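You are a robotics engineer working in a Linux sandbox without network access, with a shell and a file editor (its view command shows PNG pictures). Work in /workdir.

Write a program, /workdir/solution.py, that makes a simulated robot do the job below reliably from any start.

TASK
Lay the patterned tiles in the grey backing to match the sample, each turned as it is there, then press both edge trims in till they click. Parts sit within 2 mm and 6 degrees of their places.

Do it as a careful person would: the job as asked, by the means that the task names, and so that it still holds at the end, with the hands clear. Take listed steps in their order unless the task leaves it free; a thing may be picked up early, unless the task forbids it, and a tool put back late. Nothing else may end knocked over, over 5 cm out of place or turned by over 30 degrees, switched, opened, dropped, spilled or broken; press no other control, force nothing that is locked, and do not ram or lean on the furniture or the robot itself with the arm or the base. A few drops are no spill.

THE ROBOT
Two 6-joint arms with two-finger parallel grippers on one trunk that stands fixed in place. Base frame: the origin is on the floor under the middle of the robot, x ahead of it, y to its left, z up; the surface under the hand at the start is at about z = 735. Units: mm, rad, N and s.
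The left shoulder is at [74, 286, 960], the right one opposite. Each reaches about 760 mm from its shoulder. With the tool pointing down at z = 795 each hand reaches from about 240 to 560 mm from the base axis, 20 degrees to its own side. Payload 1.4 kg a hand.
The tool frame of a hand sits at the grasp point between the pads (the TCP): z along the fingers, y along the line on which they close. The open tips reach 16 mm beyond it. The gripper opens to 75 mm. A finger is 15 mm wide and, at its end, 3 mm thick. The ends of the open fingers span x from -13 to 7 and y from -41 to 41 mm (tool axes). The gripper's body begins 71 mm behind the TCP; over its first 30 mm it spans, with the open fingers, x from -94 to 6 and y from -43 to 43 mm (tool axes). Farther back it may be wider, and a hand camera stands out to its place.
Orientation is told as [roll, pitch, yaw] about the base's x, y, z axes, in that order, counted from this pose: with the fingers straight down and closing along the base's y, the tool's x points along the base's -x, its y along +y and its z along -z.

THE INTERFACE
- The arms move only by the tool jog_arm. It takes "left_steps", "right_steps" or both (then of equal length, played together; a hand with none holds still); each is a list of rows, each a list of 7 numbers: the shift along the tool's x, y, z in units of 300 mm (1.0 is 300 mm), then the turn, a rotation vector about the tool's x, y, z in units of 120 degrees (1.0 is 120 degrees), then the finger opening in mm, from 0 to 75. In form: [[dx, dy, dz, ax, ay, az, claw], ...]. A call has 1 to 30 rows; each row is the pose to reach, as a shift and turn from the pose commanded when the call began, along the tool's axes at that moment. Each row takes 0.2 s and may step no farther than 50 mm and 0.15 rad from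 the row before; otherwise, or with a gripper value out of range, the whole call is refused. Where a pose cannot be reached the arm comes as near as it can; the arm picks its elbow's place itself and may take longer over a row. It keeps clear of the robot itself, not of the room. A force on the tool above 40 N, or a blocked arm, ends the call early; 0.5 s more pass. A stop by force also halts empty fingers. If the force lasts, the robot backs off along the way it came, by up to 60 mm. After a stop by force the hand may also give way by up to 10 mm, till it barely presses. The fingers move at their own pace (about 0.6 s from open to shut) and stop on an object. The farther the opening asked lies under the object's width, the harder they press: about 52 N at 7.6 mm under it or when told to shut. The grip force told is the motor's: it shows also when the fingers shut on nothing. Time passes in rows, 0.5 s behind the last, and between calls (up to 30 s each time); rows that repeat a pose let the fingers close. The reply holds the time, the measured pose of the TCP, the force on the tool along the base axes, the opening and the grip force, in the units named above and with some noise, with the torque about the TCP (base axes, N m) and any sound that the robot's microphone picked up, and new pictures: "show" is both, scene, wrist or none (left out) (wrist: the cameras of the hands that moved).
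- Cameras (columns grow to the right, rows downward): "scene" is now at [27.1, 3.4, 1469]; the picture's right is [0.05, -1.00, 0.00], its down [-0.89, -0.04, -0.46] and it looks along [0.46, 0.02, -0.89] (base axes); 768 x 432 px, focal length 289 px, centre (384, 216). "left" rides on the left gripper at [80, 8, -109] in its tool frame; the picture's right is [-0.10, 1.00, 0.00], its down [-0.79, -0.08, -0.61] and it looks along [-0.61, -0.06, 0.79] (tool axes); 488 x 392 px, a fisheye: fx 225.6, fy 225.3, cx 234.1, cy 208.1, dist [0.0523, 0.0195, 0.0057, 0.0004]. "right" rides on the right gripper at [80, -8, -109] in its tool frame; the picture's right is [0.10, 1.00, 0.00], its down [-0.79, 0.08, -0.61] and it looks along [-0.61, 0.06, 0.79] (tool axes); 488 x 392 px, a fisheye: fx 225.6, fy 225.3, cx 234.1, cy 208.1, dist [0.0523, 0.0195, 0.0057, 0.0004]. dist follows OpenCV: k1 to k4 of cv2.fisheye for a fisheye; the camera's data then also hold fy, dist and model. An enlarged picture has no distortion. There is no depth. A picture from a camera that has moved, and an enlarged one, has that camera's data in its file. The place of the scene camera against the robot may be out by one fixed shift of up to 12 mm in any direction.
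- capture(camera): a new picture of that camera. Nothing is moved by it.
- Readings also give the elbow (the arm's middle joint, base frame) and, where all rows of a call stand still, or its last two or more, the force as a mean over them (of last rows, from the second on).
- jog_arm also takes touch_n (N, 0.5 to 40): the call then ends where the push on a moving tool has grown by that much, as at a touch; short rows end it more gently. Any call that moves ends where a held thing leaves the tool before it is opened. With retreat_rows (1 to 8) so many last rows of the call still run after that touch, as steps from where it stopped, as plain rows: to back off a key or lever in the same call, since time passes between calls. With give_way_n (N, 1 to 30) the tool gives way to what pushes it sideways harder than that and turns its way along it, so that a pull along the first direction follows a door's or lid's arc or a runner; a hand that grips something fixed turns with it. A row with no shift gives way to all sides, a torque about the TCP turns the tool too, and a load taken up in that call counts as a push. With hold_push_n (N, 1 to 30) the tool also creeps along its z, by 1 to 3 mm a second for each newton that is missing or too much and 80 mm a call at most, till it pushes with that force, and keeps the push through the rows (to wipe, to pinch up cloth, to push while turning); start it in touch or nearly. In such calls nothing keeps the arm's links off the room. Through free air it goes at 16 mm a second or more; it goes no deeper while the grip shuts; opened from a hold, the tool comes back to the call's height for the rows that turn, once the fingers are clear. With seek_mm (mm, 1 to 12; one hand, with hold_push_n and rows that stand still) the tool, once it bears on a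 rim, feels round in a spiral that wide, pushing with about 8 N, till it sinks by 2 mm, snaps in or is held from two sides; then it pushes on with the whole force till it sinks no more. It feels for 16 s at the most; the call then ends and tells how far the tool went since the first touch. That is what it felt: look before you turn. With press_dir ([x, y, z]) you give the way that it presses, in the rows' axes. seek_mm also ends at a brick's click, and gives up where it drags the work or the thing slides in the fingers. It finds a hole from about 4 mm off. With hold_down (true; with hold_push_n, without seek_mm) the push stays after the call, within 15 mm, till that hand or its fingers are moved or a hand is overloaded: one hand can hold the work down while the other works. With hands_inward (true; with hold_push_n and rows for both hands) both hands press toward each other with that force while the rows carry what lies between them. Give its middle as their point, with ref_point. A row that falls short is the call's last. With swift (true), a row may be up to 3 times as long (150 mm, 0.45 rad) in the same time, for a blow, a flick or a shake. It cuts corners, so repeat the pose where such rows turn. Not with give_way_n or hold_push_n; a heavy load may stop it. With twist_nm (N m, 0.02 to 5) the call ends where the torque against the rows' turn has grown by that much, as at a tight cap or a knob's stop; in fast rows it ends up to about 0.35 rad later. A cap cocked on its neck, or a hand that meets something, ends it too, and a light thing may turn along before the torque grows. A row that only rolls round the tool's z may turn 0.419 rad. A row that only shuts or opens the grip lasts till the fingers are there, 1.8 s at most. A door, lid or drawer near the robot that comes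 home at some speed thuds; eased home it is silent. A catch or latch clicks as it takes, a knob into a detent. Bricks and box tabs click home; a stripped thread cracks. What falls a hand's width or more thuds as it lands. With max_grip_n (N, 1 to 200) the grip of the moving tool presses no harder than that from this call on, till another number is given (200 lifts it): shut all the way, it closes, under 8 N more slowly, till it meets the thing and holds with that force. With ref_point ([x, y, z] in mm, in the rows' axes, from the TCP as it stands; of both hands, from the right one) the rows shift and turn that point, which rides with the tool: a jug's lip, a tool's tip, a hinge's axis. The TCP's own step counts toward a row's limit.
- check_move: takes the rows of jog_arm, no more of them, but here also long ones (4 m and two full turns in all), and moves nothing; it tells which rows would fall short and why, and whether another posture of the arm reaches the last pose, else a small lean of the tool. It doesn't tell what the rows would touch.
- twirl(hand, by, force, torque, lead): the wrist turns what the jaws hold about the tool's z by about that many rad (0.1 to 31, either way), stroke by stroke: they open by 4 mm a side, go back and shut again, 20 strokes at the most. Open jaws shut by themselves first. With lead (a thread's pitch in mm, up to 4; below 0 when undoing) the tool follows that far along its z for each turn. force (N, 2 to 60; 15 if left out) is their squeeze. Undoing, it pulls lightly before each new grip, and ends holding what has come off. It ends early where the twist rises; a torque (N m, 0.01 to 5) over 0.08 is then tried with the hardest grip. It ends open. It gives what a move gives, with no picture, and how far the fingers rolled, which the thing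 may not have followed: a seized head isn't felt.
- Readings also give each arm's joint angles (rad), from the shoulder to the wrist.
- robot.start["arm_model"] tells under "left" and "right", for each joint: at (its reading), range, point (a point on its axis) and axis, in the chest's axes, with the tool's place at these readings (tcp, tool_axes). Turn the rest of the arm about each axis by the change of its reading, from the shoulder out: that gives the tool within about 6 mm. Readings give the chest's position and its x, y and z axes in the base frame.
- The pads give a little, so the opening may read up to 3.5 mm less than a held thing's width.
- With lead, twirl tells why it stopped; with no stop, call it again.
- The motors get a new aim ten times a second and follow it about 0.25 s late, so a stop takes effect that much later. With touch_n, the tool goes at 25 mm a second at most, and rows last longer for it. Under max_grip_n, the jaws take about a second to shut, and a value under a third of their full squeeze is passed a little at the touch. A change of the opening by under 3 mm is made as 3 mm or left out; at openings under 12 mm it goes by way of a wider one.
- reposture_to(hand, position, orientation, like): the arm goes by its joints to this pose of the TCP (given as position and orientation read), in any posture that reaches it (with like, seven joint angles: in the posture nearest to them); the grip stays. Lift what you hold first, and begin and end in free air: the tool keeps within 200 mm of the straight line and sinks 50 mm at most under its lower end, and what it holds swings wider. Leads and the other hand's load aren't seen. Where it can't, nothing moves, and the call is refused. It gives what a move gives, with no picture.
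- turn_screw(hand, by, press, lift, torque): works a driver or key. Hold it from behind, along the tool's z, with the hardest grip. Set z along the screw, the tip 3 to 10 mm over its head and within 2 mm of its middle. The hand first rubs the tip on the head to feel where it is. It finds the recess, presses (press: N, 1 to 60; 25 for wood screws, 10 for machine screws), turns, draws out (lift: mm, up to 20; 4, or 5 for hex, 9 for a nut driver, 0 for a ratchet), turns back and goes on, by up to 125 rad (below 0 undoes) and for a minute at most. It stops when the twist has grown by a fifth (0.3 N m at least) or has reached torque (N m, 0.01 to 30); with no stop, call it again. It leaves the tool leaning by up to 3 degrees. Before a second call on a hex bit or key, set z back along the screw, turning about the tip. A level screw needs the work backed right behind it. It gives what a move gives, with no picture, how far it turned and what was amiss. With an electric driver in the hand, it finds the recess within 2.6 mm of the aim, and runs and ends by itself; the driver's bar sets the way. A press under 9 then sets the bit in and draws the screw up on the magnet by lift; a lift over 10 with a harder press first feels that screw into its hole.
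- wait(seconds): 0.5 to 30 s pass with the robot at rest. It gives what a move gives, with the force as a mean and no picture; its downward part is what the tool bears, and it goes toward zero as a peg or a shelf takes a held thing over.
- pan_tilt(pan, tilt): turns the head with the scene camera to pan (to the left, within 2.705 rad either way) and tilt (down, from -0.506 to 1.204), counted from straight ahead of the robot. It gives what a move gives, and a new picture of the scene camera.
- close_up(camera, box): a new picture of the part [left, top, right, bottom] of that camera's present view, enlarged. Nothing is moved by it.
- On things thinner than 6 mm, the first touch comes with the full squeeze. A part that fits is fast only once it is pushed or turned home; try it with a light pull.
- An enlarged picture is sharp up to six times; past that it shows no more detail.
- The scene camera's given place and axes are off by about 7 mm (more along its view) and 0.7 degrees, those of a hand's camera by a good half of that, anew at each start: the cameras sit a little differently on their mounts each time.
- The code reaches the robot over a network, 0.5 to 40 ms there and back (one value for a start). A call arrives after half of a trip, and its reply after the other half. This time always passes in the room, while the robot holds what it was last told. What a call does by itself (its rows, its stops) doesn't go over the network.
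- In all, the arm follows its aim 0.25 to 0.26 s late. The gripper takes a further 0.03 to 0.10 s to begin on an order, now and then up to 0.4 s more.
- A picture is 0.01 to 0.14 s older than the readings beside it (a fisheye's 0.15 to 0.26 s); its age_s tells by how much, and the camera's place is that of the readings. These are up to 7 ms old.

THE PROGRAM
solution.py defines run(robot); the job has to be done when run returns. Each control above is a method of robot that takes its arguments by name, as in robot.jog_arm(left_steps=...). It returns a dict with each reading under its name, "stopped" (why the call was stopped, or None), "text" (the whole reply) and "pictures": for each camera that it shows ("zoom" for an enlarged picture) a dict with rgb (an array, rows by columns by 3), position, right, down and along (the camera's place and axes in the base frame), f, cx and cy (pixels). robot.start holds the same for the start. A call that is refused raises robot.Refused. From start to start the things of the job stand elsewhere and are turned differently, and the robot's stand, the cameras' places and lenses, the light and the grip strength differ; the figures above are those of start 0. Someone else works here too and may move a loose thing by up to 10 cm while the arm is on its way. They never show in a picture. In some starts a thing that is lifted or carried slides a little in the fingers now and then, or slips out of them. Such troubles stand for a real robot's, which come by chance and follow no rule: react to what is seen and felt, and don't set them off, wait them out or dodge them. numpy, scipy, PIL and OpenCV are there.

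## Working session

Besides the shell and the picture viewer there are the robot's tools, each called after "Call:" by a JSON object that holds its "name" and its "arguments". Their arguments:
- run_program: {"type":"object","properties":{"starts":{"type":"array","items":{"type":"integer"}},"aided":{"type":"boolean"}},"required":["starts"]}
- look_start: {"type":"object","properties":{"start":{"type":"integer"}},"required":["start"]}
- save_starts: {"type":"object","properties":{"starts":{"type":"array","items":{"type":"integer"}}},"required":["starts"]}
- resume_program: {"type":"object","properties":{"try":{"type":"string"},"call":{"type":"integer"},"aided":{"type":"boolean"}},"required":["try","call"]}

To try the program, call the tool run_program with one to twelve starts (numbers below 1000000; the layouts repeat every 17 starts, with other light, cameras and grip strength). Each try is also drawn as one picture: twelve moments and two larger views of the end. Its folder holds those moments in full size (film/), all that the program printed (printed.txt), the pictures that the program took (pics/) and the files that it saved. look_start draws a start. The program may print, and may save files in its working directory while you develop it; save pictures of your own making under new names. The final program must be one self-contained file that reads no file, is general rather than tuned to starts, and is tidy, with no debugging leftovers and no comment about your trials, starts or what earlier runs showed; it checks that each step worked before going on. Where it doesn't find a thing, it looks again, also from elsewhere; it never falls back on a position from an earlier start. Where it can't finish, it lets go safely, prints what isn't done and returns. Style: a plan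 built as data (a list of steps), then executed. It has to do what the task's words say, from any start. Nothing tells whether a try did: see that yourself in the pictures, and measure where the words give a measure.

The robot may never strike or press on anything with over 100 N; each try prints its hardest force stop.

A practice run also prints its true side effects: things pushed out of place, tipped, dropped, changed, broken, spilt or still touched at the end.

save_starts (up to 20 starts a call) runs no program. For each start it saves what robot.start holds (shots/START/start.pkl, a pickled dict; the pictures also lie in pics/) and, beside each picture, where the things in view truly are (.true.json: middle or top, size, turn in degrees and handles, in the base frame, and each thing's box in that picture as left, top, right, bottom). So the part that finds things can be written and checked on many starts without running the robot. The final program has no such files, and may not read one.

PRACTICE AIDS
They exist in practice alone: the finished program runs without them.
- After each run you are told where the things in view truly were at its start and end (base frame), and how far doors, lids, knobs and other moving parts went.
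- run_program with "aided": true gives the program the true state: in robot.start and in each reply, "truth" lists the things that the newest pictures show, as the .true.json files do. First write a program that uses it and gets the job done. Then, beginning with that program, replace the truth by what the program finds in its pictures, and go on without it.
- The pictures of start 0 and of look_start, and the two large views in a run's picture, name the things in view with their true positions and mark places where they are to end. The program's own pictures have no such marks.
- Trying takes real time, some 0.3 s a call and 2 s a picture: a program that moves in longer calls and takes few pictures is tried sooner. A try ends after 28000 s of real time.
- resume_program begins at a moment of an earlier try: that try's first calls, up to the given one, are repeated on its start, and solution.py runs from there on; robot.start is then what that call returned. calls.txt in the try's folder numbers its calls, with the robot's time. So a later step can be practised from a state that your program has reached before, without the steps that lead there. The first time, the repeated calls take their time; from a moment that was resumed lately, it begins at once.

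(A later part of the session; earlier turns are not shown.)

```bash
cd /workdir; cat src/a_geometry.py src/b_shapes.py src/c_vision.py src/d_chain.py
```

```text
"""Lay patterned tiles in a backing as the sample shows, then press in two edge trims.

Every position that matters is measured with the hand cameras, by fitting the
edges of known shapes.  The kit frame sits in the middle of the backing's floor:
x points at the sample, y runs along the rows and z is up.  Units: mm, rad, N.
"""
import itertools
from collections import Counter, namedtuple
from dataclasses import dataclass

import cv2
import numpy as np
from scipy.optimize import linear_sum_assignment
from scipy.sparse.csgraph import dijkstra
from scipy.spatial.transform import Rotation

# ---------------------------------------------------------------- geometry

X, Y, Z = np.eye(3)
DOWN = np.diag([-1.0, 1.0, -1.0])
DEG = np.pi / 180
QUARTER = np.pi / 2


def turn(vector):
    return cv2.Rodrigues(np.array(vector, float))[0]


def rotvec(rotation):
    return Rotation.from_matrix(rotation).as_rotvec()


def pose(position=(0, 0, 0), rotation=None):
    result = np.eye(4)
    result[:3, 3] = position
    if rotation is not None:
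        result[:3, :3] = rotation
    return result


def flat(x, y, z, yaw=0.0):
    return pose((x, y, z), turn(Z * yaw))


def twist(step):
    """The pose of a 6-vector: shift first, rotation vector second."""
    return pose(step[:3], turn(step[3:]))


def untwist(frame):
    return np.r_[frame[:3, 3], rotvec(frame[:3, :3])]


def inv(frame):
    return pose(-frame[:3, :3].T @ frame[:3, 3], frame[:3, :3].T)


def carry(frame, points):
    return np.asarray(points, float) @ frame[:3, :3].T + frame[:3, 3]


def raised(frame, height):
    return pose(Z * height) @ frame


def spun(frame, quarters):
    return frame @ flat(0, 0, 0, quarters * QUARTER)


def heading(frame):
    return np.arctan2(frame[1, 0], frame[0, 0])


def tilt(frame):
    return np.arccos(np.clip(frame[2, 2], -1, 1))


def wrap(angle, period=2 * np.pi):
    return (angle + period / 2) % period - period / 2


def between(a, b, share):
    """The pose part way along the straight, evenly turning path from a to b."""
    spin = rotvec(a[:3, :3].T @ b[:3, :3])
    return pose(a[:3, 3] + share * (b[:3, 3] - a[:3, 3]), a[:3, :3] @ turn(share * spin))


def box(x, y, z):
    """Points on the edges of a box that is given by three (low, high) ranges."""
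    return np.array(list(itertools.product(np.linspace(*x, 3), np.linspace(*y, 3), z)))


def lattice(*spans):
    """The points of a grid about the origin that is given by (half width, step) for each axis."""
    return np.array(list(itertools.product(*(np.arange(-half, half + 1e-6, step) for half, step in spans))))


def norm(vectors):
    return np.linalg.norm(vectors, axis=-1)


# ---------------------------------------------------------------- shapes

PITCH, RIB_HALF, RIB_WALL, RIB_TOP = 54.0, 1.5, 2.2, 4.2
BACKING_HALF = (81.8, 155.0)
SLOT_X, SLOT_HALF = 64.05, (3.6, 135.6)
BOARD_Z = -18.0
TILE_HALF, TILE_THICK = 25.0, 8.0
TRIM_HALF, TRIM_HEIGHT, TONGUE_HALF = (5.5, 135.0), 21.0, 3.2
CELLS = [((row - 0.5) * PITCH, (column - 2) * PITCH) for row in range(2) for column in range(5)]

# Colour mixes, each of which is higher inside its thing than around it.
MIXES = {"pale": (0.0, 0.3, 0.7), "blue": (-0.7, 0.0, 0.7),
         "green": (-0.9, 1.0, -0.1), "yellow": (0.45, 0.45, -0.9), "dark": (-0.3, -0.4, -0.3),
         "ochre": (0.3, 0.7, -0.45), "bright": (0.3, 0.4, 0.3), "metal": (-0.5, 0.2, 0.7)}
MIX_NAMES = list(MIXES)
MIX_WEIGHTS = np.array(list(MIXES.values()), np.float32)
KINDS = ("blue", "green", "yellow")

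# Points on an outline, the way into the thing there, the way along it, and the mix.
Edges = namedtuple("Edges", "points inward along mix")


def joined(parts):
    return Edges(*(np.concatenate(field) for field in zip(*parts)))


def chosen(edges, keep):
    return Edges(*(field[keep] for field in edges))


def placed(frame, edges):
    rotation = frame[:3, :3].T
    return Edges(carry(frame, edges.points), edges.inward @ rotation, edges.along @ rotation, edges.mix)


def stroke(a, b, mix, spacing, z=0.0):
    """The level edge from a to b that has the thing on its left."""
    a, b = np.r_[a, z], np.r_[b, z]
    count = max(1, round(norm(b - a) / spacing))
    along = np.tile((b - a) / norm(b - a), (count, 1))
    points = a + np.outer((np.arange(count) + 0.5) / count, b - a)
    return Edges(points, np.cross(Z, along), along, np.full(count, MIX_NAMES.index(mix)))


def outline(corners, mix, spacing, z=0.0):
    """The edges of a polygon: anticlockwise for a thing, clockwise for a hole."""
    ends = zip(corners, np.roll(corners, -1, axis=0))
    return joined([stroke(a, b, mix, spacing, z) for a, b in ends])


def rectangle(half_x, half_y, x=0.0):
    return np.array([(x - half_x, -half_y), (x + half_x, -half_y), (x + half_x, half_y), (x - half_x, half_y)])


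def pattern(kind):
    """The coloured polygon on a tile's top."""
    h = TILE_HALF
    if kind == "yellow":
        return np.array([(-h, -h), (h, -h), (-h, h)])
    if kind == "green":
        return np.array([(-h, -h), (h, -h), (0, 20.0)])
    angles = np.linspace(0, QUARTER, 25)
    ring = np.c_[np.cos(angles), np.sin(angles)]
    return np.r_[44.0 * ring, 19.0 * ring[::-2]] - h


def tile_edges(kind, spacing):
    """A tile's top, whose middle is the origin of the tile's frame."""
    patch = pattern(kind)
    rim = outline(rectangle(TILE_HALF, TILE_HALF), "pale", spacing)
    inside = (rim.points + 0.3 * rim.inward)[:, :2]
    depth = np.array([cv2.pointPolygonTest(patch.astype(np.float32), tuple(p), True) for p in inside])
    colour = outline(patch, kind, spacing)
    thinning = max(1, round(spacing / 2.9)) if kind == "blue" else 1
    on_rim = np.abs(colour.points).max(axis=1) > TILE_HALF - 0.01
    if kind == "yellow":
        colour.mix[on_rim] = MIX_NAMES.index("ochre")
    colour = chosen(colour, on_rim | (np.arange(len(on_rim)) % thinning == 0))
    return joined([chosen(rim, depth < -1.5), colour])


def trim_edges(spacing):
    """A trim's top, whose middle is the origin of the trim's frame; y runs along it."""
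    half_x, half_y = TRIM_HALF[0] - 0.5, TRIM_HALF[1] - 0.5
    side = stroke((half_x, -half_y), (half_x, half_y), "metal", spacing, -0.5)
    end = stroke((3.5, half_y), (-3.5, half_y), "metal", spacing / 5, -0.5)
    half = joined([side, end])
    return joined([half, placed(flat(0, 0, 0, np.pi), half)])


def sample_edges(spacing):
    """The tops of the sample's ten tiles, set off by the dark joints."""
    rim = outline(rectangle(TILE_HALF, TILE_HALF), "bright", spacing)
    return joined([placed(flat(x, y, 0), rim) for x, y in CELLS])


def backing_edges(eye, spacing):
    """The backing's rim, slots and ribs, as they are outlined from the point `eye`."""
    parts = [outline(rectangle(*BACKING_HALF), "pale", spacing)]
    parts += [outline(rectangle(*SLOT_HALF, x)[::-1], "pale", spacing) for x in (-SLOT_X, SLOT_X)]
    section = np.array([(-RIB_HALF, 0), (-RIB_HALF, RIB_WALL), (0, RIB_TOP), (RIB_HALF, RIB_WALL), (RIB_HALF, 0)])
    for axis, across, lengthwise in ((0, 2, 5), (1, 5, 2)):
        normal, along = np.eye(3)[axis], np.eye(3)[1 - axis]
        offsets = np.linspace(-21, 21, round(42 / spacing) + 1)
        stations = np.add.outer((np.arange(lengthwise) - (lengthwise - 1) / 2) * PITCH, offsets).ravel()
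        ones = np.ones((len(stations), 1))
        for place in (np.arange(across + 1) - across / 2) * PITCH:
            slope = (place + section[:, 0] - eye[axis]) / (eye[2] - section[:, 1])
            for (offset, z), side in ((section[slope.argmin()], -1), (section[slope.argmax()], 1)):
                points = np.outer(stations, along) + normal * (place + offset) + Z * z
                parts.append(Edges(points, ones * normal * side, ones * along, np.zeros(len(stations), int)))
    return joined(parts)


def rough_backing_edges():
    """A few edges of the backing that are enough to search for it."""
    spans = [((x + 2.5, 135), (x + 2.5, -135)) for x in (-PITCH, 0, PITCH)]
    spans += [((-PITCH, y + 2.5), (PITCH, y + 2.5)) for y in (np.arange(6) - 2.5) * PITCH]
    half = joined([stroke(a, b, "pale", 18) for a, b in spans])
    return joined([half, placed(flat(0, 0, 0, np.pi), half), outline(rectangle(*BACKING_HALF), "pale", 12)])


# Straight pieces of one finger's outline, from its pad's plane: ends, the way in, and points on it.
FINGER_OUTLINE = [((7.1, 3.08, 14), (7.05, 6.76, -6), -Y, 10), ((7.4, 8.45, -14), (7.4, 12.7, -24), -Y, 5),
                  ((5, 0.05, 15.77), (-1.5, 0.05, 15.71), Y, 6), ((-5, 0.04, 14.48), (-15, 0.04, 3.27), Y, 6),
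                  ((7, 1.7, 16), (7, 2.1, 16), -Z, 3)]
FINGER_HULLS = [[(7, 0, 16), (7, 2.7, 16), (-4, 0, 16), (-4, 2.7, 16), (7, 0, -11), (7, 7.7, -11), (-28, 0, -11)],
                [(7, 0, -11), (7, 7.7, -11), (-28, 0, -11), (7, 0, -66), (7, 30, -52), (7, 30, -66), (-76, 0, -66)]]
PALM = box((-94, 10), (-50, 50), (-170, -64))
TIP = 16.0


def finger_edges(gap):
    """The outline of both fingers in the tool's frame, as the hand's camera sees it."""
    parts = []
    for (a, b, inward, count), side in itertools.product(FINGER_OUTLINE, ((1, 1, 1), (1, -1, 1))):
        points = (np.linspace(a, b, count) + Y * gap / 2) * side
        along = (points[-1] - points[0]) / norm(points[-1] - points[0])
        parts.append(Edges(points, np.tile(inward * side, (count, 1)), np.tile(along, (count, 1)),
                           np.full(count, MIX_NAMES.index("dark"))))
    return joined(parts)


def hand_bodies(gap):
    return [PALM] + [(np.array(hull) + Y * gap / 2) * (1, side, 1) for hull in FINGER_HULLS for side in (1, -1)]


TILE_BODY = box((-TILE_HALF, TILE_HALF), (-TILE_HALF, TILE_HALF), (-TILE_THICK, 0))
TRIM_PIECES = [box((-TRIM_HALF[0], TRIM_HALF[0]), (y, y + 45), (-TRIM_HEIGHT, 0)) for y in range(-135, 135, 45)]


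# ---------------------------------------------------------------- pictures

# A fitted pose, the share of its edges in view that were found, their number, and
# the information matrix of the pose in the thing's own axes.
Fit = namedtuple("Fit", "frame support count information")


def belief(shift, spin):
    """The information matrix of a pose that is known to within so many mm and rad."""
    return np.diag(np.r_[np.broadcast_to(shift, 3), np.broadcast_to(spin, 3)] ** -2.0)


class Picture:
    """One picture with its lens, its gradients and a mask of what is not hidden."""

    def __init__(self, data):
        self.rgb = np.asarray(data["rgb"], np.float32)
        self.focal = np.array([data["f"], data.get("fy", data["f"])], float)
        self.centre = np.array([data["cx"], data["cy"]], float)
        self.bend = data["dist"] if data.get("model") == "fisheye" else None
        axes = Rotation.from_matrix(np.array([data["right"], data["down"], data["along"]]).T)
        self.told = pose(data["position"], axes.as_matrix())
        smooth = cv2.GaussianBlur(self.rgb, (0, 0), 0.7)
        self.slopes = [cv2.Sobel(smooth, cv2.CV_32F, dx, 1 - dx) / 8 for dx in (1, 0)]
        rows, columns = np.indices(self.rgb.shape[:2])
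        self.free = np.zeros(self.rgb.shape[:2], np.uint8)
        self.free[3:-3, 3:-3] = 1
        if self.bend is not None:
            self.free[np.hypot(columns - self.centre[0], rows - self.centre[1]) > 1.19 * self.focal[0]] = 0

    def project(self, points):
        """Pixels of points that are given in the camera's frame."""
        across = points[..., :2]
        if self.bend is None:
            return np.clip(across / np.maximum(points[..., 2:], 1e-3), -9, 9) * self.focal + self.centre
        radius = norm(across) + 1e-9
        angle = np.minimum(np.arctan2(radius, points[..., 2]), 1.7)
        spread = angle * (1 + np.polyval(np.r_[self.bend[::-1], 0], angle ** 2))
        return across * (spread / radius)[..., None] * self.focal + self.centre

    @staticmethod
    def read(image, pixels, mode=cv2.INTER_LINEAR):
        pixels = pixels.astype(np.float32).reshape(len(pixels), -1, 2)
        return cv2.remap(image, pixels[..., 0], pixels[..., 1], mode)

    def masked(self, frame, bodies, margin=3, free=None):
        """The mask without the convex bodies that stand at this pose."""
        free = (self.free if free is None else free).copy()
        for body in bodies:
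            hull = cv2.convexHull(np.round(self.project(carry(frame, body))).astype(np.int32))
            cv2.fillConvexPoly(free, hull, 0)
            cv2.polylines(free, [hull], True, 0, 2 * margin + 1)
        return free

    def in_view(self, frame, points, free=None):
        pixels = self.project(carry(frame, points))
        return self.read(self.free if free is None else free, pixels, cv2.INTER_NEAREST)[:, 0] > 0

    def normals(self, frame, edges):
        """Each model point's pixel, the ways along and into the outline there, and pixels per mm."""
        pixels = self.project(carry(frame, edges.points))
        along = self.project(carry(frame, edges.points + 0.1 * edges.along)) - pixels
        along /= norm(along)[:, None] + 1e-9
        normal = along[:, ::-1] * (-1, 1)
        scale = 10 * np.sum((self.project(carry(frame, edges.points + 0.1 * edges.inward)) - pixels) * normal, 1)
        return pixels, along, normal * np.sign(scale)[:, None], np.abs(scale)

    def best_shift(self, frame, edges, shifts, free=None):
        """The pose, among those shifted along its own axes, at which the outline agrees best."""
        normal = self.normals(frame, edges)[2]
        pixels = self.project(carry(frame, edges.points + shifts[:, None]))
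        slope = [np.einsum("snc,nc->sn", self.read(cv2.GaussianBlur(image, (0, 0), 1.5), pixels), MIX_WEIGHTS[edges.mix])
                 for image in self.slopes]
        seen = self.read(self.free if free is None else free, pixels, cv2.INTER_NEAREST)
        agreement = seen * (slope[0] * normal[:, 0] + slope[1] * normal[:, 1]) / np.sqrt(slope[0] ** 2 + slope[1] ** 2 + 4)
        return frame @ pose(shifts[agreement.sum(axis=1).argmax()])

    def find_edges(self, frame, edges, reach):
        """The edge next to each model point: its pixel, its normal, and whether there is one."""
        pixels, along, normal, scale = self.normals(frame, edges)
        span = np.clip(reach * scale, 2.0, 30.0)
        steps = np.linspace(-1, 1, 41 if span.max() > 10 else 21)
        track = pixels[:, None] + (span[:, None] * steps)[..., None] * normal[:, None]
        slope = sum(self.read(self.slopes[k], track + side * along[:, None], cv2.INTER_CUBIC) * normal[:, None, k:k + 1]
                    for k in (0, 1) for side in (-0.8, 0.8)) / 2
        rise = np.einsum("nsc,nc->ns", slope, MIX_WEIGHTS[edges.mix])
        peaks = (rise[:, 1:-1] >= rise[:, :-2]) & (rise[:, 1:-1] > rise[:, 2:]) & (rise[:, 1:-1] > 1.5)
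        best = 1 + np.argmax(peaks * np.sqrt(np.abs(rise[:, 1:-1])) * np.exp(-steps[1:-1] ** 2), axis=1)
        before, top, after = (rise[np.arange(len(best)), best + k] for k in (-1, 0, 1))
        shift = np.clip((before - after) / (2 * (before - 2 * top + after) - 1e-6), -1, 1)
        offset = span * (steps[best] + shift * (steps[1] - steps[0]))
        return pixels + offset[:, None] * normal, normal, peaks.any(axis=1), span

    def fit(self, frame, edges, reaches, prior, free=None, start=None):
        """Refine a thing's pose in the camera's frame; `prior` is the information on that guess."""
        guess, frame = frame, frame if start is None else start
        support, count, information = 0.0, 0, np.zeros((6, 6))
        for reach in reaches:
            seen = chosen(edges, self.in_view(frame, edges.points, free))
            if len(seen.mix) < 8:
                return Fit(guess, 0.0, 0, np.zeros((6, 6)))
            target, normal, found, span = self.find_edges(frame, seen, reach)
            pixels = self.project(carry(frame, seen.points))
            push = np.stack([np.sum((self.project(carry(frame, seen.points + 0.01 * axis)) - pixels) * normal, 1)
                             for axis in (X, Y, Z)], 1) * 100
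            jacobian = np.c_[push, np.cross(seen.points, push)]
            miss, step, away = np.sum((target - pixels) * normal, 1), np.zeros(6), untwist(inv(guess) @ frame)
            for share in (0.6, 0.4, 0.25, 0.2, 0.2):
                width = share * span
                weight = found / (1 + ((miss - jacobian @ step) / width) ** 2) ** 2 / (2 * width) ** 2
                information = jacobian.T @ (jacobian * weight[:, None])
                step = np.linalg.solve(information + prior, jacobian.T @ (weight * miss) - prior @ away)
            frame = frame @ twist(step)
            good = found & (np.abs(miss - jacobian @ step) < np.maximum(0.9, 0.35 * span))
            support, count = good.mean(), int(good.sum())
        return Fit(frame, support, count, information)


class TopView:
    """A picture laid flat on the xy plane of a frame, for finding outlines anywhere in it."""

    def __init__(self, picture, frame, x_range, y_range, grain, free=None):
        self.grain, self.corner = grain, np.array([x_range[0], y_range[0]], float)
        xs, ys = np.meshgrid(np.arange(*x_range, grain), np.arange(*y_range, grain), indexing="ij")
        pixels = picture.project(carry(frame, np.stack([xs, ys, 0 * xs], -1)))
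        self.free = picture.read(picture.free if free is None else free, pixels, cv2.INTER_NEAREST).astype(np.float32)
        self.rgb = picture.read(cv2.GaussianBlur(picture.rgb, (0, 0), 0.6), pixels)
        self.fields = {}

    def field(self, mix):
        """The direction of the mix's slope, of length near one on any clear edge."""
        if mix not in self.fields:
            level = cv2.GaussianBlur(self.rgb @ MIX_WEIGHTS[mix], (0, 0), 0.7)
            slope = np.stack([cv2.Sobel(level, cv2.CV_32F, 1 - k, k) / 8 for k in (1, 0)])
            self.fields[mix] = slope * self.free / np.sqrt(np.sum(slope ** 2, 0) + 4.0 ** 2)
        return self.fields[mix]

    def score(self, edges, least_seen):
        """For each place, how well the outline agrees with the picture if it stands there."""
        total, seen = np.zeros_like(self.free), np.zeros_like(self.free)
        rows, columns = total.shape
        cells = np.round(edges.points[:, :2] / self.grain).astype(int).tolist()
        for (i, j), (nx, ny, _), mix in zip(cells, edges.inward.tolist(), edges.mix.tolist()):
            if abs(i) < rows and abs(j) < columns:
                here = np.s_[max(0, -i):rows - max(0, i), max(0, -j):columns - max(0, j)]
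                there = np.s_[max(0, i):rows - max(0, -i), max(0, j):columns - max(0, -j)]
                slope_x, slope_y = self.field(mix)
                total[here] += nx * slope_x[there] + ny * slope_y[there]
                seen[here] += self.free[there]
        return total / np.maximum(seen, least_seen * len(cells))

    def search(self, edges, yaws, threshold, spacing, least_seen=0.7, most=12):
        """The best places of an outline, as (score, pose in this view's frame)."""
        best, best_yaw = np.full_like(self.free, -1), np.zeros_like(self.free)
        for yaw in yaws:
            score = self.score(placed(flat(0, 0, 0, yaw), edges), least_seen)
            best_yaw[score > best] = yaw
            best = np.maximum(best, score)
        found = []
        while len(found) < most and best.max() > threshold:
            i, j = np.unravel_index(best.argmax(), best.shape)
            found.append((float(best[i, j]), flat(*(self.corner + self.grain * np.array([i, j])), 0, best_yaw[i, j])))
            cv2.circle(best, (int(j), int(i)), round(spacing / self.grain), -1, -1)
        return found


# ---------------------------------------------------------------- kinematics

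MOVING_JOINTS = [0, 1, 3, 4, 5, 6]
LEAST_BEND = 0.42


def angle_about(axis, a, b):
    return np.arctan2(axis @ np.cross(a, b), a @ b - (a @ axis) * (b @ axis))


class Chain:
    """One arm's joints: a swivel, three parallel hinges, and two wrist axes that meet."""

    def __init__(self, start, side):
        model = start["arm_model"][side]
        chest = pose(start["chest position"], np.array(start["chest axes"]).T)
        self.home = np.array(model["at"])[MOVING_JOINTS]
        self.limits = np.array(model["range"])[MOVING_JOINTS]
        self.points = carry(chest, np.array(model["point"])[MOVING_JOINTS])
        axes = np.array(model["axis"])[MOVING_JOINTS] @ chest[:3, :3].T
        self.axes = axes / norm(axes)[:, None]
        self.tool = chest @ pose(model["tcp"], Rotation.from_matrix(np.array(model["tool_axes"]).T).as_matrix())
        self.wrist = self.points[4] + self.axes[4] * ((self.points[5] - self.points[4]) @ self.axes[4])
        self.wrist_in_tool = carry(inv(self.tool), self.wrist)
        self.upper, self.fore = np.diff(self.points[1:4], axis=0)
        self.bend = angle_about(self.axes[2], self.upper, self.fore)

    def forward(self, angles):
        """The tool's pose, and its Jacobian: shift and turn along the base axes per joint."""
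        frame, points, axes = np.eye(4), [], []
        for point, axis, change in zip(self.points, self.axes, angles - self.home):
            points.append(carry(frame, point))
            axes.append(frame[:3, :3] @ axis)
            rotation = turn(axis * change)
            frame = frame @ pose(point - rotation @ point, rotation)
        frame = frame @ self.tool
        return frame, np.r_[np.cross(axes, frame[:3, 3] - points).T, np.transpose(axes)]

    def inverse(self, frame):
        """The joint angles for a tool pose; the arm comes out straight if the pose is too far."""
        swivel_axis, hinge, _, _, yaw_axis, roll_axis = self.axes
        foot, shoulder, _, knuckle = self.points[:4]
        wrist = carry(frame, self.wrist_in_tool) - foot
        swivel = angle_about(swivel_axis, self.wrist - foot, wrist)
        back = turn(-swivel * swivel_axis)
        spin = back @ frame[:3, :3] @ self.tool[:3, :3].T
        pointing = spin @ roll_axis
        sense = np.sign(hinge @ np.cross(yaw_axis, roll_axis))
        yaw = sense * (np.arcsin(np.clip(hinge @ pointing, -1, 1)) - np.arcsin(hinge @ roll_axis))
        yawed = turn(yaw * yaw_axis)
        pitch = angle_about(hinge, yawed @ roll_axis, pointing)
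        pitched = turn(pitch * hinge)
        roll = angle_about(roll_axis, yaw_axis, (pitched @ yawed).T @ spin @ yaw_axis)
        reach = foot + back @ wrist - pitched @ (self.wrist - knuckle) - shoulder
        a, b = norm(self.upper), norm(self.fore)
        elbow = np.arccos(np.clip((reach @ reach - a * a - b * b) / (2 * a * b), -1, 1)) - self.bend
        lift = angle_about(hinge, self.upper + turn(elbow * hinge) @ self.fore, reach)
        angles = self.home + (swivel, lift, elbow, pitch - lift - elbow, yaw, roll)
        middle = self.limits.mean(axis=1)
        return middle + wrap(angles - middle)

    def room(self, angles):
        """How far (rad) the joints keep from their limits and from a straight elbow."""
        bend = self.bend + angles[2] - self.home[2]
        return min((angles - self.limits[:, 0]).min(), (self.limits[:, 1] - angles).min(), (bend - LEAST_BEND) / 2)
```

```bash
cd /workdir; cat src/e_arm.py src/g_scene.py
```

```text
# ---------------------------------------------------------------- arms

OPEN = 75.0
ROW_UNITS = np.repeat([300.0, 120 * DEG], 3)
TIPS_BOX = [130, 110, 340, 280]
JOINT_DOUBT, BASE_DOUBT = 0.05, (15.0, 15.0, 8.0, 0.003, 0.003, 0.05)
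TRAIL = np.array([2.7, 6.0, 1.5, 2.5, 3.5, 4.5]) / 1000
READING_RATIO = 120.0
SIGHTING_DOUBT = np.repeat([1.2, 0.004], 3)


class Trouble(Exception):
    """Something did not go as it should; the step may be tried again."""


class Arm:
    """One arm with its camera.  Its poses are true ones in the kit frame, as far as they are learnt."""

    def __init__(self, robot, side):
        self.robot, self.side, self.chain = robot, side, Chain(robot.start, side)
        self.base, self.first_base, self.drift = np.eye(4), np.eye(4), np.zeros(6)
        self.offsets, self.sightings = np.zeros(6), []
        self.note(robot.start)
        self.aim, self.strain, self.opening, self.clicks = self.angles, np.zeros(6), OPEN, 0
        self.lens = Picture(robot.start["pictures"][side])
        self.mount = inv(self.chain.forward(self.angles)[0]) @ self.lens.told

    def note(self, reply):
        """Take in the readings; the tool's position refines the rounded joint angles."""
        angles = np.array(reply[self.side + "_joint angles"])[MOVING_JOINTS]
        frame, jacobian = self.chain.forward(angles)
        push = jacobian[:3]
        miss = np.array(reply[self.side + "_position"]) - frame[:3, 3]
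        self.angles = angles + push.T @ np.linalg.solve(push @ push.T + READING_RATIO ** 2 * np.eye(3), miss)
        self.gap = reply[self.side + "_finger_gap"]
        self.force = np.array(reply[self.side + "_contact_force"])

    def posed(self, angles):
        return self.base @ self.chain.forward(angles + self.offsets)[0]

    def solve(self, frame):
        """The joint readings at which the tool truly has this pose."""
        return self.chain.inverse(inv(self.base) @ frame) - self.offsets

    def room(self, frame):
        return self.chain.room(self.solve(frame))

    @property
    def tool(self):
        return self.posed(self.angles)

    @property
    def eye(self):
        return self.tool @ self.mount

    def look(self, zoom=None):
        """A new picture from the hand's camera, with the hand masked out."""
        reply = self.robot.close_up(camera=self.side, box=zoom) if zoom else self.robot.capture(camera=self.side)
        picture = Picture(next(iter(reply["pictures"].values())))
        picture.whole, picture.free = picture.free, picture.masked(inv(self.mount), hand_bodies(self.gap))
        return picture

    def look_at(self, point, radius):
        """An enlarged picture of what is within `radius` of a point."""
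        point = carry(inv(self.eye), point)
        size = np.array(self.lens.free.shape[::-1])
        half = np.clip(self.lens.focal[0] * radius / norm(point), 40, 150)
        centre = np.clip(self.lens.project(point), half + 1, size - half - 1)
        return self.look(np.round(np.r_[centre - half, centre + half]).astype(int).tolist())

    def find_fingers(self):
        """Learn where the camera sits on the hand from the outline of the open fingers."""
        picture, edges = self.look(TIPS_BOX), finger_edges(self.gap)
        facing = self.mount[:3, :3].T
        start = picture.best_shift(inv(self.mount), edges, lattice((10, 1), (10, 1), (17.5, 2.5)) @ facing, picture.whole)
        fit = picture.fit(start, edges, (2, 1, 0.6), belief(5, 0.006), picture.whole)
        if fit.support > 0.85:
            self.mount = inv(fit.frame)
        return fit.support > 0.85

    def learn(self, fit, kit):
        """Improve the joints' offsets and the base's pose with one more sighting of the backing at `kit`."""
        seen = inv(self.mount @ fit.frame)
        lever = np.eye(6)
        lever[:3, 3:] = np.cross(np.eye(3), seen[:3, 3])
        lever, seen = np.kron(np.eye(2), kit[:3, :3]) @ lever, kit @ seen
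        if not self.sightings:
            guess = seen @ inv(self.tool) @ self.base
            self.base = flat(0, 0, 0, heading(guess))
            self.base[:3, 3] = seen[:3, 3] - self.tool[:3, 3]
            self.first_base = self.base
        spread = lever @ np.linalg.inv(fit.information + belief(50, 0.2)) @ lever.T + np.diag(SIGHTING_DOUBT ** 2)
        self.sightings.append((self.angles, seen, np.linalg.inv(spread)))
        prior = np.diag(np.r_[np.full(6, JOINT_DOUBT), BASE_DOUBT] ** -2.0)
        for _ in range(3):
            normal, pull = prior.copy(), -prior @ np.r_[self.offsets, self.drift]
            back = np.kron(np.eye(2), self.base[:3, :3].T)
            for angles, seen, weight in self.sightings:
                frame, jacobian = self.chain.forward(angles + self.offsets)
                rigid = np.eye(6)
                rigid[:3, 3:] = np.cross(frame[:3, 3], np.eye(3))
                jacobian = back.T @ np.c_[jacobian, rigid]
                frame = self.base @ frame
                miss = np.r_[seen[:3, 3] - frame[:3, 3], rotvec(seen[:3, :3] @ frame[:3, :3].T)]
                weight = weight / (1 + miss @ weight @ miss / 25) if len(self.sightings) > 2 else weight
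                normal += jacobian.T @ weight @ jacobian
                pull += jacobian.T @ weight @ miss
            step = np.linalg.solve(normal, pull)
            self.offsets, self.drift = self.offsets + step[:6], self.drift + step[6:]
            self.base = self.first_base @ twist(self.drift)

    def send(self, aims, opening=None, **options):
        """Aim the motors at these joint angles in turn."""
        self.opening = self.opening if opening is None else float(opening)
        frames = [self.chain.forward(self.aim)[0]]
        for angles in aims:
            last, frame = frames[-1], self.chain.forward(angles)[0]
            step = untwist(inv(last) @ frame)
            count = int(max(norm(step[:3]) / 45, norm(step[3:]) / 0.14)) + 1
            frames += [between(last, frame, (k + 1) / count) for k in range(count)]
        for first in range(0, len(frames) - 1, 30):
            steps = [untwist(inv(frames[first]) @ frame) / ROW_UNITS for frame in frames[first + 1:first + 31]]
            rows = [np.round(step, 7).tolist() + [self.opening] for step in steps]
            reply = self.robot.jog_arm(**{self.side + "_steps": rows}, **options)
            self.note(reply)
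            self.clicks += any(line.startswith("heard") and ("snap" in line or "click" in line)
                               for line in reply["text"].splitlines())
            if reply["stopped"] or "out of reach" in reply["text"]:
                self.aim, self.strain = self.angles, np.zeros(6)
                raise Trouble(f"the {self.side} arm stopped: {reply['stopped'] or 'out of reach'}")
        self.aim = aims[-1]

    def within_reach(self, frame):
        """The pose, drawn in level toward the shoulder as far as it has to be, if that helps."""
        inward = (carry(self.base, self.chain.points[0]) - frame[:3, 3]) * (1, 1, 0)
        for distance in range(0, 200, 4):
            nearer = pose(inward * distance / norm(inward)) @ frame
            if self.room(nearer) > 0.03:
                return nearer
        return frame

    def route(self, first, goal, pace):
        """Joint angles from the first ones to the goal's, with the tool on a straight line where it can be."""
        a, b = self.posed(first), self.posed(goal)
        count = max(norm(b[:3, 3] - a[:3, 3]) / pace, np.abs(goal - first).max() / min(0.13, pace / 150))
        count = int(1.3 * count) + 1
        stations = []
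        for share in np.arange(1, count) / count:
            share = share * share * (3 - 2 * share)
            angles = first + share * (goal - first)
            frame = pose(a[:3, 3] + share * (b[:3, 3] - a[:3, 3]), self.posed(angles)[:3, :3])
            frame = frame if self.room(frame) > 0 else self.within_reach(frame)
            stations.append(self.solve(frame) if self.room(frame) > 0 else angles)
        return stations + [goal]

    def edge(self, *frames, pace=4.0, rest=1, opening=None):
        """Shift the aim by what the tool lacks of these poses, and by as much as friction makes each joint trail."""
        goals = [self.solve(frame) for frame in frames]
        if min(map(self.chain.room, goals)) < -0.03:
            raise Trouble(f"the {self.side} arm does not reach that far")
        lead, last, aims = np.clip(self.aim - self.angles, -TRAIL, TRAIL), self.angles, []
        self.strain += self.aim - self.angles - lead
        self.aim = self.angles + lead
        for goal in goals:
            for angles in self.route(last, goal, pace):
                lead, last = np.clip(lead + 3 * (angles - last), -TRAIL, TRAIL), angles
                aims.append(angles + lead)
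        self.send(aims + aims[-1:] * rest, opening)

    def move(self, *frames, pace=24.0, opening=None):
        """Go through free air, where nothing but friction and weight keeps the tool from its aim."""
        self.edge(*frames, pace=pace, rest=2, opening=opening)
        self.aim, self.strain = self.angles + np.clip(self.aim - self.angles, -TRAIL, TRAIL), np.zeros(6)

    @property
    def lead(self):
        """How far the aim has run ahead of a tool that is held back."""
        return (self.posed(self.aim + self.strain) - self.tool)[:3, 3]

    def settle(self, frame, slack):
        """Work against the joints' friction till the readings put the tool at this pose."""
        for attempt in range(6):
            miss = untwist(inv(self.tool) @ frame)
            if max(np.abs(miss[:3]).max(), 60 * norm(miss[3:])) < slack * (1 + attempt / 5):
                return
            self.edge(between(self.tool, frame, 0.85 if attempt else 1), pace=5)
            if norm(self.lead) > 14:
                raise Trouble(f"something holds the {self.side} hand back")

    def bear(self, frame, pace=6.0, rest=1, **options):
        """Aim at a pose that may lie beyond what the tool touches; the soft joints then press."""
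        self.aim, self.strain = self.aim + self.strain, np.zeros(6)
        aims = self.route(self.aim, self.solve(frame), pace)
        self.send(aims + aims[-1:] * rest, **options)

    def relax(self):
        self.bear(self.tool, pace=10)

    def grip(self, opening, squeeze=200):
        """Work the fingers, with the aim where the tool is, so that the arm does not creep."""
        if norm(self.lead) > 5:
            self.relax()
        self.bear(self.tool, rest=3, opening=opening, max_grip_n=squeeze)


# ---------------------------------------------------------------- what is known of the scene

SLOTS = (-SLOT_X, SLOT_X)
TRIM_RESTING = 15.5
BACKING_BODY = box((-BACKING_HALF[0], BACKING_HALF[0]), (-BACKING_HALF[1], BACKING_HALF[1]), (BOARD_Z, RIB_TOP))
SAMPLE_PIECES = [box((-95, 125), (y, y + 80), (-30, 8)) for y in range(-160, 160, 80)]


@dataclass(eq=False)
class Part:
    """A tile of some colour or a trim, with the pose of its top."""
    kind: str
    frame: np.ndarray

    @property
    def half(self):
        return TRIM_HALF if self.kind == "trim" else (TILE_HALF, TILE_HALF)

    @property
    def bodies(self):
        return TRIM_PIECES if self.kind == "trim" else [TILE_BODY]


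class Scene:
    """The parts and their places.  Poses are in the frame that the backing had when it was first seen."""

    def __init__(self):
        self.kit, self.sample, self.wanted = np.eye(4), None, []
        self.loose, self.laid, self.slotted = [], set(), set()
        self.spots = [flat(-130, y, BOARD_Z + TILE_THICK) for y in range(-140, 141, 70)]

    def seat(self, cell):
        """Where a cell's tile belongs, in the backing's frame."""
        return spun(flat(*CELLS[cell], TILE_THICK), self.wanted[cell][1])

    @staticmethod
    def groove(kit, slot, sense=1):
        """The middle of a slot's mouth, with x pointing away from the robot (1) or toward it (-1)."""
        return spun(kit @ flat(SLOTS[slot], 0, 0), 1 - sense)

    def fitted(self):
        """The parts that lie in the backing, in its frame."""
        return ([Part(self.wanted[cell][0], self.seat(cell)) for cell in self.laid]
                + [Part("trim", flat(SLOTS[slot], 0, TRIM_RESTING)) for slot in self.slotted])

    def missing(self):
        """How many parts of each kind are still needed but not found."""
        needed = [kind for cell, (kind, _) in enumerate(self.wanted) if cell not in self.laid]
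        needed += ["trim"] * (len(SLOTS) - len(self.slotted))
        return Counter(needed) - Counter(part.kind for part in self.loose)

    def on_backing(self, frame, margin=0):
        return np.all(np.abs(carry(inv(self.kit), frame[:3, 3])[:2]) < np.add(BACKING_HALF, margin))

    def note(self, part):
        """Take in a sighted part, in place of what was known to be there."""
        def same(frame, kind):
            if "trim" in (kind, part.kind):
                return kind == part.kind and same_line(frame, part.frame)
            return norm((frame - part.frame)[:2, 3]) < 25

        for other in self.fitted():
            turned = wrap(heading(self.kit @ other.frame) - heading(part.frame))
            if same(self.kit @ other.frame, other.kind) and other.kind == part.kind and abs(np.sin(turned / 2)) < 0.1:
                return
        self.loose = [other for other in self.loose if not same(other.frame, other.kind)] + [part]

    def sunk(self, points, but=None):
        """How deep the deepest of the points lies under the top of a known thing."""
        tops = [(part.frame, part.half) for part in self.loose if part is not but]
        tops += [(self.kit @ part.frame, part.half) for part in self.fitted()] + [(self.kit, BACKING_HALF)]
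        depth = -np.inf
        for frame, half in tops:
            local = carry(inv(frame), points)
            over = np.all(np.abs(local[:, :2]) < np.add(half, 1), axis=1)
            depth = max(depth, -local[over, 2].min(initial=np.inf))
        return depth

    def free_spots(self):
        """Places on the board where a tile can be set down for a new grip."""
        room = lattice((42, 7), (42, 7), (0, 1)) - Z * TILE_THICK
        return [spot for spot in self.spots if self.sunk(carry(spot, room)) < 0]

    def near_sample(self, points):
        if self.sample is None:
            return False
        local = carry(inv(self.sample), points)
        return np.any((np.abs(local[:, 0] - 15) < 115) & (np.abs(local[:, 1]) < 170) & (local[:, 2] < 14))


# ---------------------------------------------------------------- choosing grips

SIDES = {"left": 1, "right": -1}
LEANS = np.array([0, -10, -20, -30, -40, 10, 20]) * DEG
TILE_DEPTH, TRIM_DEPTH = 4.0, 7.0
TILE_OPENING, TRIM_OPENING = 63.0, 27.0
TRIM_TIP, TRIM_ROLL = 4 * DEG, 12 * DEG
FINGER_ENDS = box((-3.9, 7), (0, 2.7), (TIP,))
HAND_POINTS = np.r_[box((-94, 6), (-43, 43), (-71, -130)), box((70, 105), (-25, 25), (-95, -135))]

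# The arm that takes a part, and the tool's pose in the part's frame.
Grip = namedtuple("Grip", "side frame")
# A tile goes to its cell, or to a spot on the board where no one grip serves for the whole way.
TileMove = namedtuple("TileMove", "tile grip cell spot")
# A trim's frame is flipped by so many quarter turns; once lifted, it lies square between the fingers.
TrimMove = namedtuple("TrimMove", "trim flip grip square")
NO_WAY = -9999


def hand(x, y, z, yaw=0.0, pitch=0.0):
    """The tool's pose with the fingers' lowest point at this place; a pitch below 0 lowers the camera."""
    lowest = pose((5.4 * np.sign(pitch) - 1.5, 0, -TIP))
    return pose((x, y, z), turn(Z * yaw) @ DOWN @ turn(Y * pitch)) @ lowest


def finger_ends(tool, opening):
    return carry(tool, np.concatenate([(FINGER_ENDS + Y * opening / 2) * (1, side, 1) for side in (1, -1)]))


def square_grips(depth):
    return [Grip(side, hand(0, 0, -depth, quarter * QUARTER, pitch))
            for side in SIDES for quarter in range(4) for pitch in LEANS]


def away(frame):
    """1 if the frame's x points away from the robot, else -1."""
    return 1 if frame[0, 0] > 0 else -1


def entering(slot, x, y, z, share=1.0):
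    """A trim's pose with one lower corner of its tongue at this place in the slot, tipped toward that corner.

    x counts from the middle of the slot, away from the robot; y runs toward the end that the camera sees.
    """
    lean = turn(-X * TRIM_TIP * share) @ turn(-Y * TRIM_ROLL * share * away(slot))
    return slot @ pose((x * away(slot), y, z), lean) @ pose((TONGUE_HALF * away(slot), -TRIM_HALF[1], TRIM_HEIGHT))


class Planner:
    """Chooses the arm and the grip for each move, by what the arms reach with the least lean."""

    def __init__(self, arms, scene):
        self.arms, self.scene, self.tried = arms, scene, Counter()

    def effort(self, side, tool, lifts=(0, 30)):
        arm = self.arms[side]
        room = arm.room(raised(tool, lifts[0]))
        room = min(room, arm.room(raised(tool, lifts[1]))) if room > 0.05 else room
        if room < 0.05 or self.scene.near_sample(carry(tool, HAND_POINTS)):
            return np.inf
        return 1.3 * (np.pi - tilt(tool)) ** 2 + 2 * max(0.0, 0.15 - room)

    def crowding(self, part, tool, opening):
        depth = self.scene.sunk(finger_ends(tool, opening), but=part)
        return max(0.0, depth + 1) / 2

    def cheapest(self, topic, costs):
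        """The index of the least cost; what was tried before in this step costs more."""
        costs = [cost + 0.5 * self.tried[topic, index] for index, cost in enumerate(costs)]
        if not np.isfinite(min(costs, default=np.inf)):
            raise Trouble(f"no arm can reach to {topic}")
        index = int(np.argmin(costs))
        self.tried[topic, index] += 1
        return index

    def touch(self, frame, lifts=(0, 30), prefer=None):
        """A grip that puts the fingertips on the middle of a top."""
        grips = square_grips(0)
        costs = [self.effort(side, frame @ grip, lifts) + 0.1 * (side != prefer) for side, grip in grips]
        return grips[self.cheapest("touch a part", costs)]

    def tile_move(self, cell):
        """The next move toward filling this cell; a tile that has strayed onto the backing is cleared first."""
        scene, grips = self.scene, square_grips(TILE_DEPTH)
        tiles = [part for part in scene.loose if part.kind != "trim"]
        cells = [other for other in range(len(CELLS)) if other not in scene.laid]
        if scene.wanted[cell][0] not in [tile.kind for tile in tiles]:
            raise Trouble(f"no {scene.wanted[cell][0]} tile is to be found")
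        places = [tile.frame for tile in tiles] + [scene.kit @ scene.seat(other) for other in cells]
        first_cell, first_spot = len(tiles), len(places)
        places += [spun(spot, quarter) for spot in scene.free_spots() for quarter in range(4)]
        efforts = np.array([[self.effort(side, place @ grip) for side, grip in grips] for place in places])
        for row, tile in zip(efforts, tiles):
            row += [self.crowding(tile, tile.frame @ grip, TILE_OPENING) for _, grip in grips]
        moves = (efforts[:, None] + efforts).min(axis=2) + 1
        moves[:, :first_cell] = moves[first_cell:first_spot] = np.inf
        ways, before = dijkstra(moves, indices=range(first_cell), return_predecessors=True)
        unlike = np.array([[tile.kind != scene.wanted[other][0] for other in cells] for tile in tiles])
        costs = np.minimum(ways[:, first_cell:first_spot], 50) + 200 * unlike - 100 * np.equal(cells, cell)
        pairs = [pair for pair in zip(*linear_sum_assignment(costs)) if not unlike[pair]]
        source, column = max(pairs, key=lambda pair: (scene.on_backing(places[pair[0]]), cells[pair[1]] == cell))
        stop = first_cell + column
        while before[source, stop] not in (source, NO_WAY):
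            stop = before[source, stop]
        grip = grips[self.cheapest("carry a tile", efforts[source] + efforts[stop])]
        return TileMove(tiles[source], grip, cells[column], places[stop] if stop >= first_spot else None)

    def trim_move(self, slot):
        """The trim for a slot and the grip on it: off its middle, so that the camera sees its near end."""
        scene, moves, costs = self.scene, [], []
        trims = [part for part in scene.loose if part.kind == "trim"]
        for trim, side, flip, offset, pitch in itertools.product(trims, SIDES, (0, 2), (45, 65), LEANS[:4]):
            place, square = spun(trim.frame, flip), hand(0, offset, 0, -QUARTER, pitch)
            groove = scene.groove(scene.kit, slot, away(place))
            cost = self.effort(side, raised(groove, TRIM_RESTING - TRIM_DEPTH) @ square, (0, 20))
            cost += self.effort(side, entering(groove, 0, TRIM_HALF[1], -TRIM_DEPTH) @ square, (0, 40))
            for roll in np.arange(0, 31, 2) * DEG if np.isfinite(cost) else ():
                grip = pose(-Z * TRIM_DEPTH, turn(-Y * roll * away(place))) @ square
                effort = self.effort(side, place @ grip, (0, 12))
                if np.isfinite(effort):
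                    moves.append(TrimMove(trim, flip, Grip(side, grip), pose(-Z * TRIM_DEPTH) @ square))
                    costs.append(cost + effort + 6 * roll + offset / 100 + self.crowding(trim, place @ grip, TRIM_OPENING))
                    break
        return moves[self.cheapest("carry a trim", costs)]
```

```bash
cd /workdir; cat src/f_find.py
```

```text
# ---------------------------------------------------------------- finding things

TILE_ROUGH = {kind: tile_edges(kind, 7) for kind in KINDS}
TILE_FINE = {kind: tile_edges(kind, 2.5) for kind in KINDS}
TILE_PATTERN = {kind: chosen(edges, np.abs(edges.points).max(axis=1) < TILE_HALF - 2) for kind, edges in TILE_FINE.items()}
TRIM_ROUGH, TRIM_FINE = trim_edges(10), trim_edges(3)
STANDING_TRIM = belief((8, 8, 0.5), (0.002, 0.002, 0.05))
HELD_TRIM = belief((0.5, 5, 0.3), 0.002)
FACE = lattice((21, 3), (21, 3), (0, 1))
TINTS = np.array([MIXES[kind] for kind in KINDS])


def coloured(kind, quarter):
    """Which points of a tile's face are coloured (1), white (-1) or on the border (0)."""
    patch = (pattern(kind) @ turn(Z * quarter * QUARTER)[:2, :2].T).astype(np.float32)
    depth = np.array([cv2.pointPolygonTest(patch, tuple(point[:2]), True) for point in FACE])
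    return np.sign(depth) * (np.abs(depth) > 2)


FACES = {(kind, quarter): coloured(kind, quarter) for kind in KINDS for quarter in range(4)}


def read_face(picture, frame, free=None):
    """The kind and the quarter turn of the pattern at this pose, and how well they fit, from 0 to 1."""
    seen = picture.in_view(frame, FACE, free)
    rgb = picture.read(picture.rgb, picture.project(carry(frame, FACE)))[:, 0]
    tint = rgb / (rgb.mean(axis=1, keepdims=True) + 1)
    best = (None, 0, 0.0)
    for (kind, quarter), face in FACES.items():
        colour, white = tint[seen & (face > 0)], tint[seen & (face < 0)]
        if min(len(colour), len(white)) > 12:
            contrast = colour.mean(axis=0) - white.mean(axis=0)
            score = contrast @ contrast / (contrast @ contrast + 2 * (colour.var(axis=0) + white.var(axis=0)).sum() + 1e-3)
            if KINDS[np.argmax(TINTS @ contrast)] == kind and score > best[2]:
                best = (kind, quarter, score)
    return best


def fit_backing(picture, frame, contents, free=None):
    """The fit of the backing with the parts that lie in it, whose patterns help."""
    fit = Fit(frame, 0.0, 0, None)
    bodies = [carry(part.frame, body) for part in contents for body in part.bodies]
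    patterns = [placed(part.frame, TILE_PATTERN[part.kind]) for part in contents if part.kind in KINDS]
    for reaches in ((9, 6, 4), (3, 2, 1.2)):
        edges = backing_edges(inv(fit.frame)[:3, 3], 4)
        edges = chosen(edges, picture.in_view(fit.frame, edges.points, picture.masked(fit.frame, bodies, 2)))
        fit = picture.fit(frame, joined([edges] + patterns), reaches, belief(20, 0.07), free, fit.frame)
    return fit


def search_backing(picture, eye, x_range, y_range, yaws, contents):
    """The backing in the camera's frame, wherever it lies near the xy plane of the frame that `eye` is in."""
    best, edges = None, rough_backing_edges()
    for lean in ((0, 0, 0), (4, 0, 0), (-4, 0, 0), (0, 4, 0), (0, -4, 0)):
        plane = inv(pose(eye[:3, 3], turn(np.array(lean) * DEG) @ eye[:3, :3]))
        view = TopView(picture, plane, x_range, y_range, 2.5)
        for _, place in view.search(edges, yaws, 0.05, 30, least_seen=0.5, most=3):
            fit = fit_backing(picture, plane @ place, contents)
            if best is None or fit.count * fit.support > best.count * best.support:
                best = fit
        if best and best.support > 0.85:
            break
    return best if best and best.support > 0.7 and best.count > 250 else None


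def search_sample(picture, easel):
    """The top of the sample's tiles in the camera's frame, wherever it is near the xy plane of `easel`."""
    rough, fine = sample_edges(12), sample_edges(5)
    for depth in (0, -20, 20, -40, 40, -65, 65, -90, 90):
        plane = easel @ pose(Z * depth)
        view = TopView(picture, plane, (-170, 170), (-280, 280), 2.0)
        for _, place in view.search(rough, np.arange(-12, 13, 3) * DEG, 0.05, 30, least_seen=0.9, most=3):
            fit = picture.fit(plane @ place, fine, (6, 4, 3, 3, 2, 2), belief(30, 0.2))
            if fit.count > 0.9 * len(fine.mix):
                return fit.frame
    return None


def fit_tile(picture, kind, frame, reaches, free=None):
    return picture.fit(frame, TILE_FINE[kind], reaches, belief(12, 0.1), free)


def refit_tile(picture, kind, frame, spread):
    """The best fit of a tile within `spread` of a pose; several depths are tried, as its side can pass for its top."""
    shifts, ray = lattice((spread, 1), (spread, 1), (0, 1)), frame[:3, 3] / norm(frame[:3, 3])
    best = None
    for depth in (0, 7, -7, 15, -15):
        start = picture.best_shift(pose(ray * depth) @ frame, TILE_ROUGH[kind], shifts)
        fit = fit_tile(picture, kind, start, (4, 2.5, 1.5, 0.8))
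        best = fit if best is None or fit.count > best.count else best
        if best.support > 0.92:
            break
    return best


def shows(picture, kind, frame, clearness):
    """Whether the tile at this pose has this pattern, turned this way."""
    seen_kind, quarter, score = read_face(picture, frame)
    return (seen_kind, quarter) == (kind, 0) and score > clearness


def search_tiles(picture, plane, x_range, y_range, free=None):
    """The tiles that lie near the xy plane of `plane`, as (kind, pose in the camera's frame)."""
    view, found = TopView(picture, plane, x_range, y_range, 2.0, free), []
    for kind in KINDS:
        for _, place in view.search(TILE_ROUGH[kind], np.arange(0, 360, 6) * DEG, 0.25, 20, least_seen=0.6, most=20):
            fit = fit_tile(picture, kind, plane @ place, (5, 3, 2, 1), free)
            if fit.support > 0.75 and fit.count > 0.45 * len(TILE_FINE[kind].mix) and shows(picture, kind, fit.frame, 0.55):
                found.append((fit.support, kind, fit.frame))
    kept = []
    for _, kind, frame in sorted(found, key=lambda item: -item[0]):
        if all(norm(np.cross(frame[:3, 3], other[:3, 3])) > 25 * norm(frame[:3, 3]) for _, other in kept):
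            kept.append((kind, frame))
    return kept


def fit_trim(picture, frame, spread, prior, free=None):
    """A trim's fit, looked for within `spread` across and along it."""
    shifts = lattice((spread[0], 1), (spread[1], 1), (0, 1))
    return picture.fit(picture.best_shift(frame, TRIM_FINE, shifts, free), TRIM_FINE, (3, 2, 1.2), prior, free)


def stands_out(picture, frame, free=None):
    """Whether a trim at this pose looks more like metal than the board on both sides, along most of its length."""
    middle = lattice((0, 1), (130, 5), (0, 1))

    def metal(offset):
        shade = picture.read(picture.rgb, picture.project(carry(frame, middle + offset)))[:, 0]
        return (shade @ MIXES["blue"]) / (shade.mean(axis=1) + 1)

    beside = [np.min([metal((side * x, 0, -TRIM_HEIGHT)) for x in (10, 16, 24)], axis=0) for side in (-1, 1)]
    seen = picture.in_view(frame, middle, free)
    return np.sum(seen & (metal(0) > np.maximum(*beside) + 0.05)) > 0.7 * seen.sum()


def same_line(a, b):
    """Whether two poses are those of one trim."""
    offsets = carry(inv(a) @ b, [Y * -60, Y * 60])
    return np.abs(offsets[:, 0]).max() < 18 and abs(offsets[:, 1].mean()) < 250


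def search_trims(picture, plane, x_range, y_range, free=None):
    """The trims that stand with their tops near the xy plane of `plane`, as poses in the camera's frame."""
    view, found = TopView(picture, plane, x_range, y_range, 2.0, free), []
    for _, place in view.search(TRIM_ROUGH, np.arange(0, 180, 1.5) * DEG, 0.75, 20, least_seen=0.6, most=30):
        if not any(same_line(other, plane @ place) for other in found):
            fit = fit_trim(picture, plane @ place, (2, 24), STANDING_TRIM, free)
            if fit.support > 0.55 and stands_out(picture, fit.frame, free):
                found.append(fit.frame)
    return found
```

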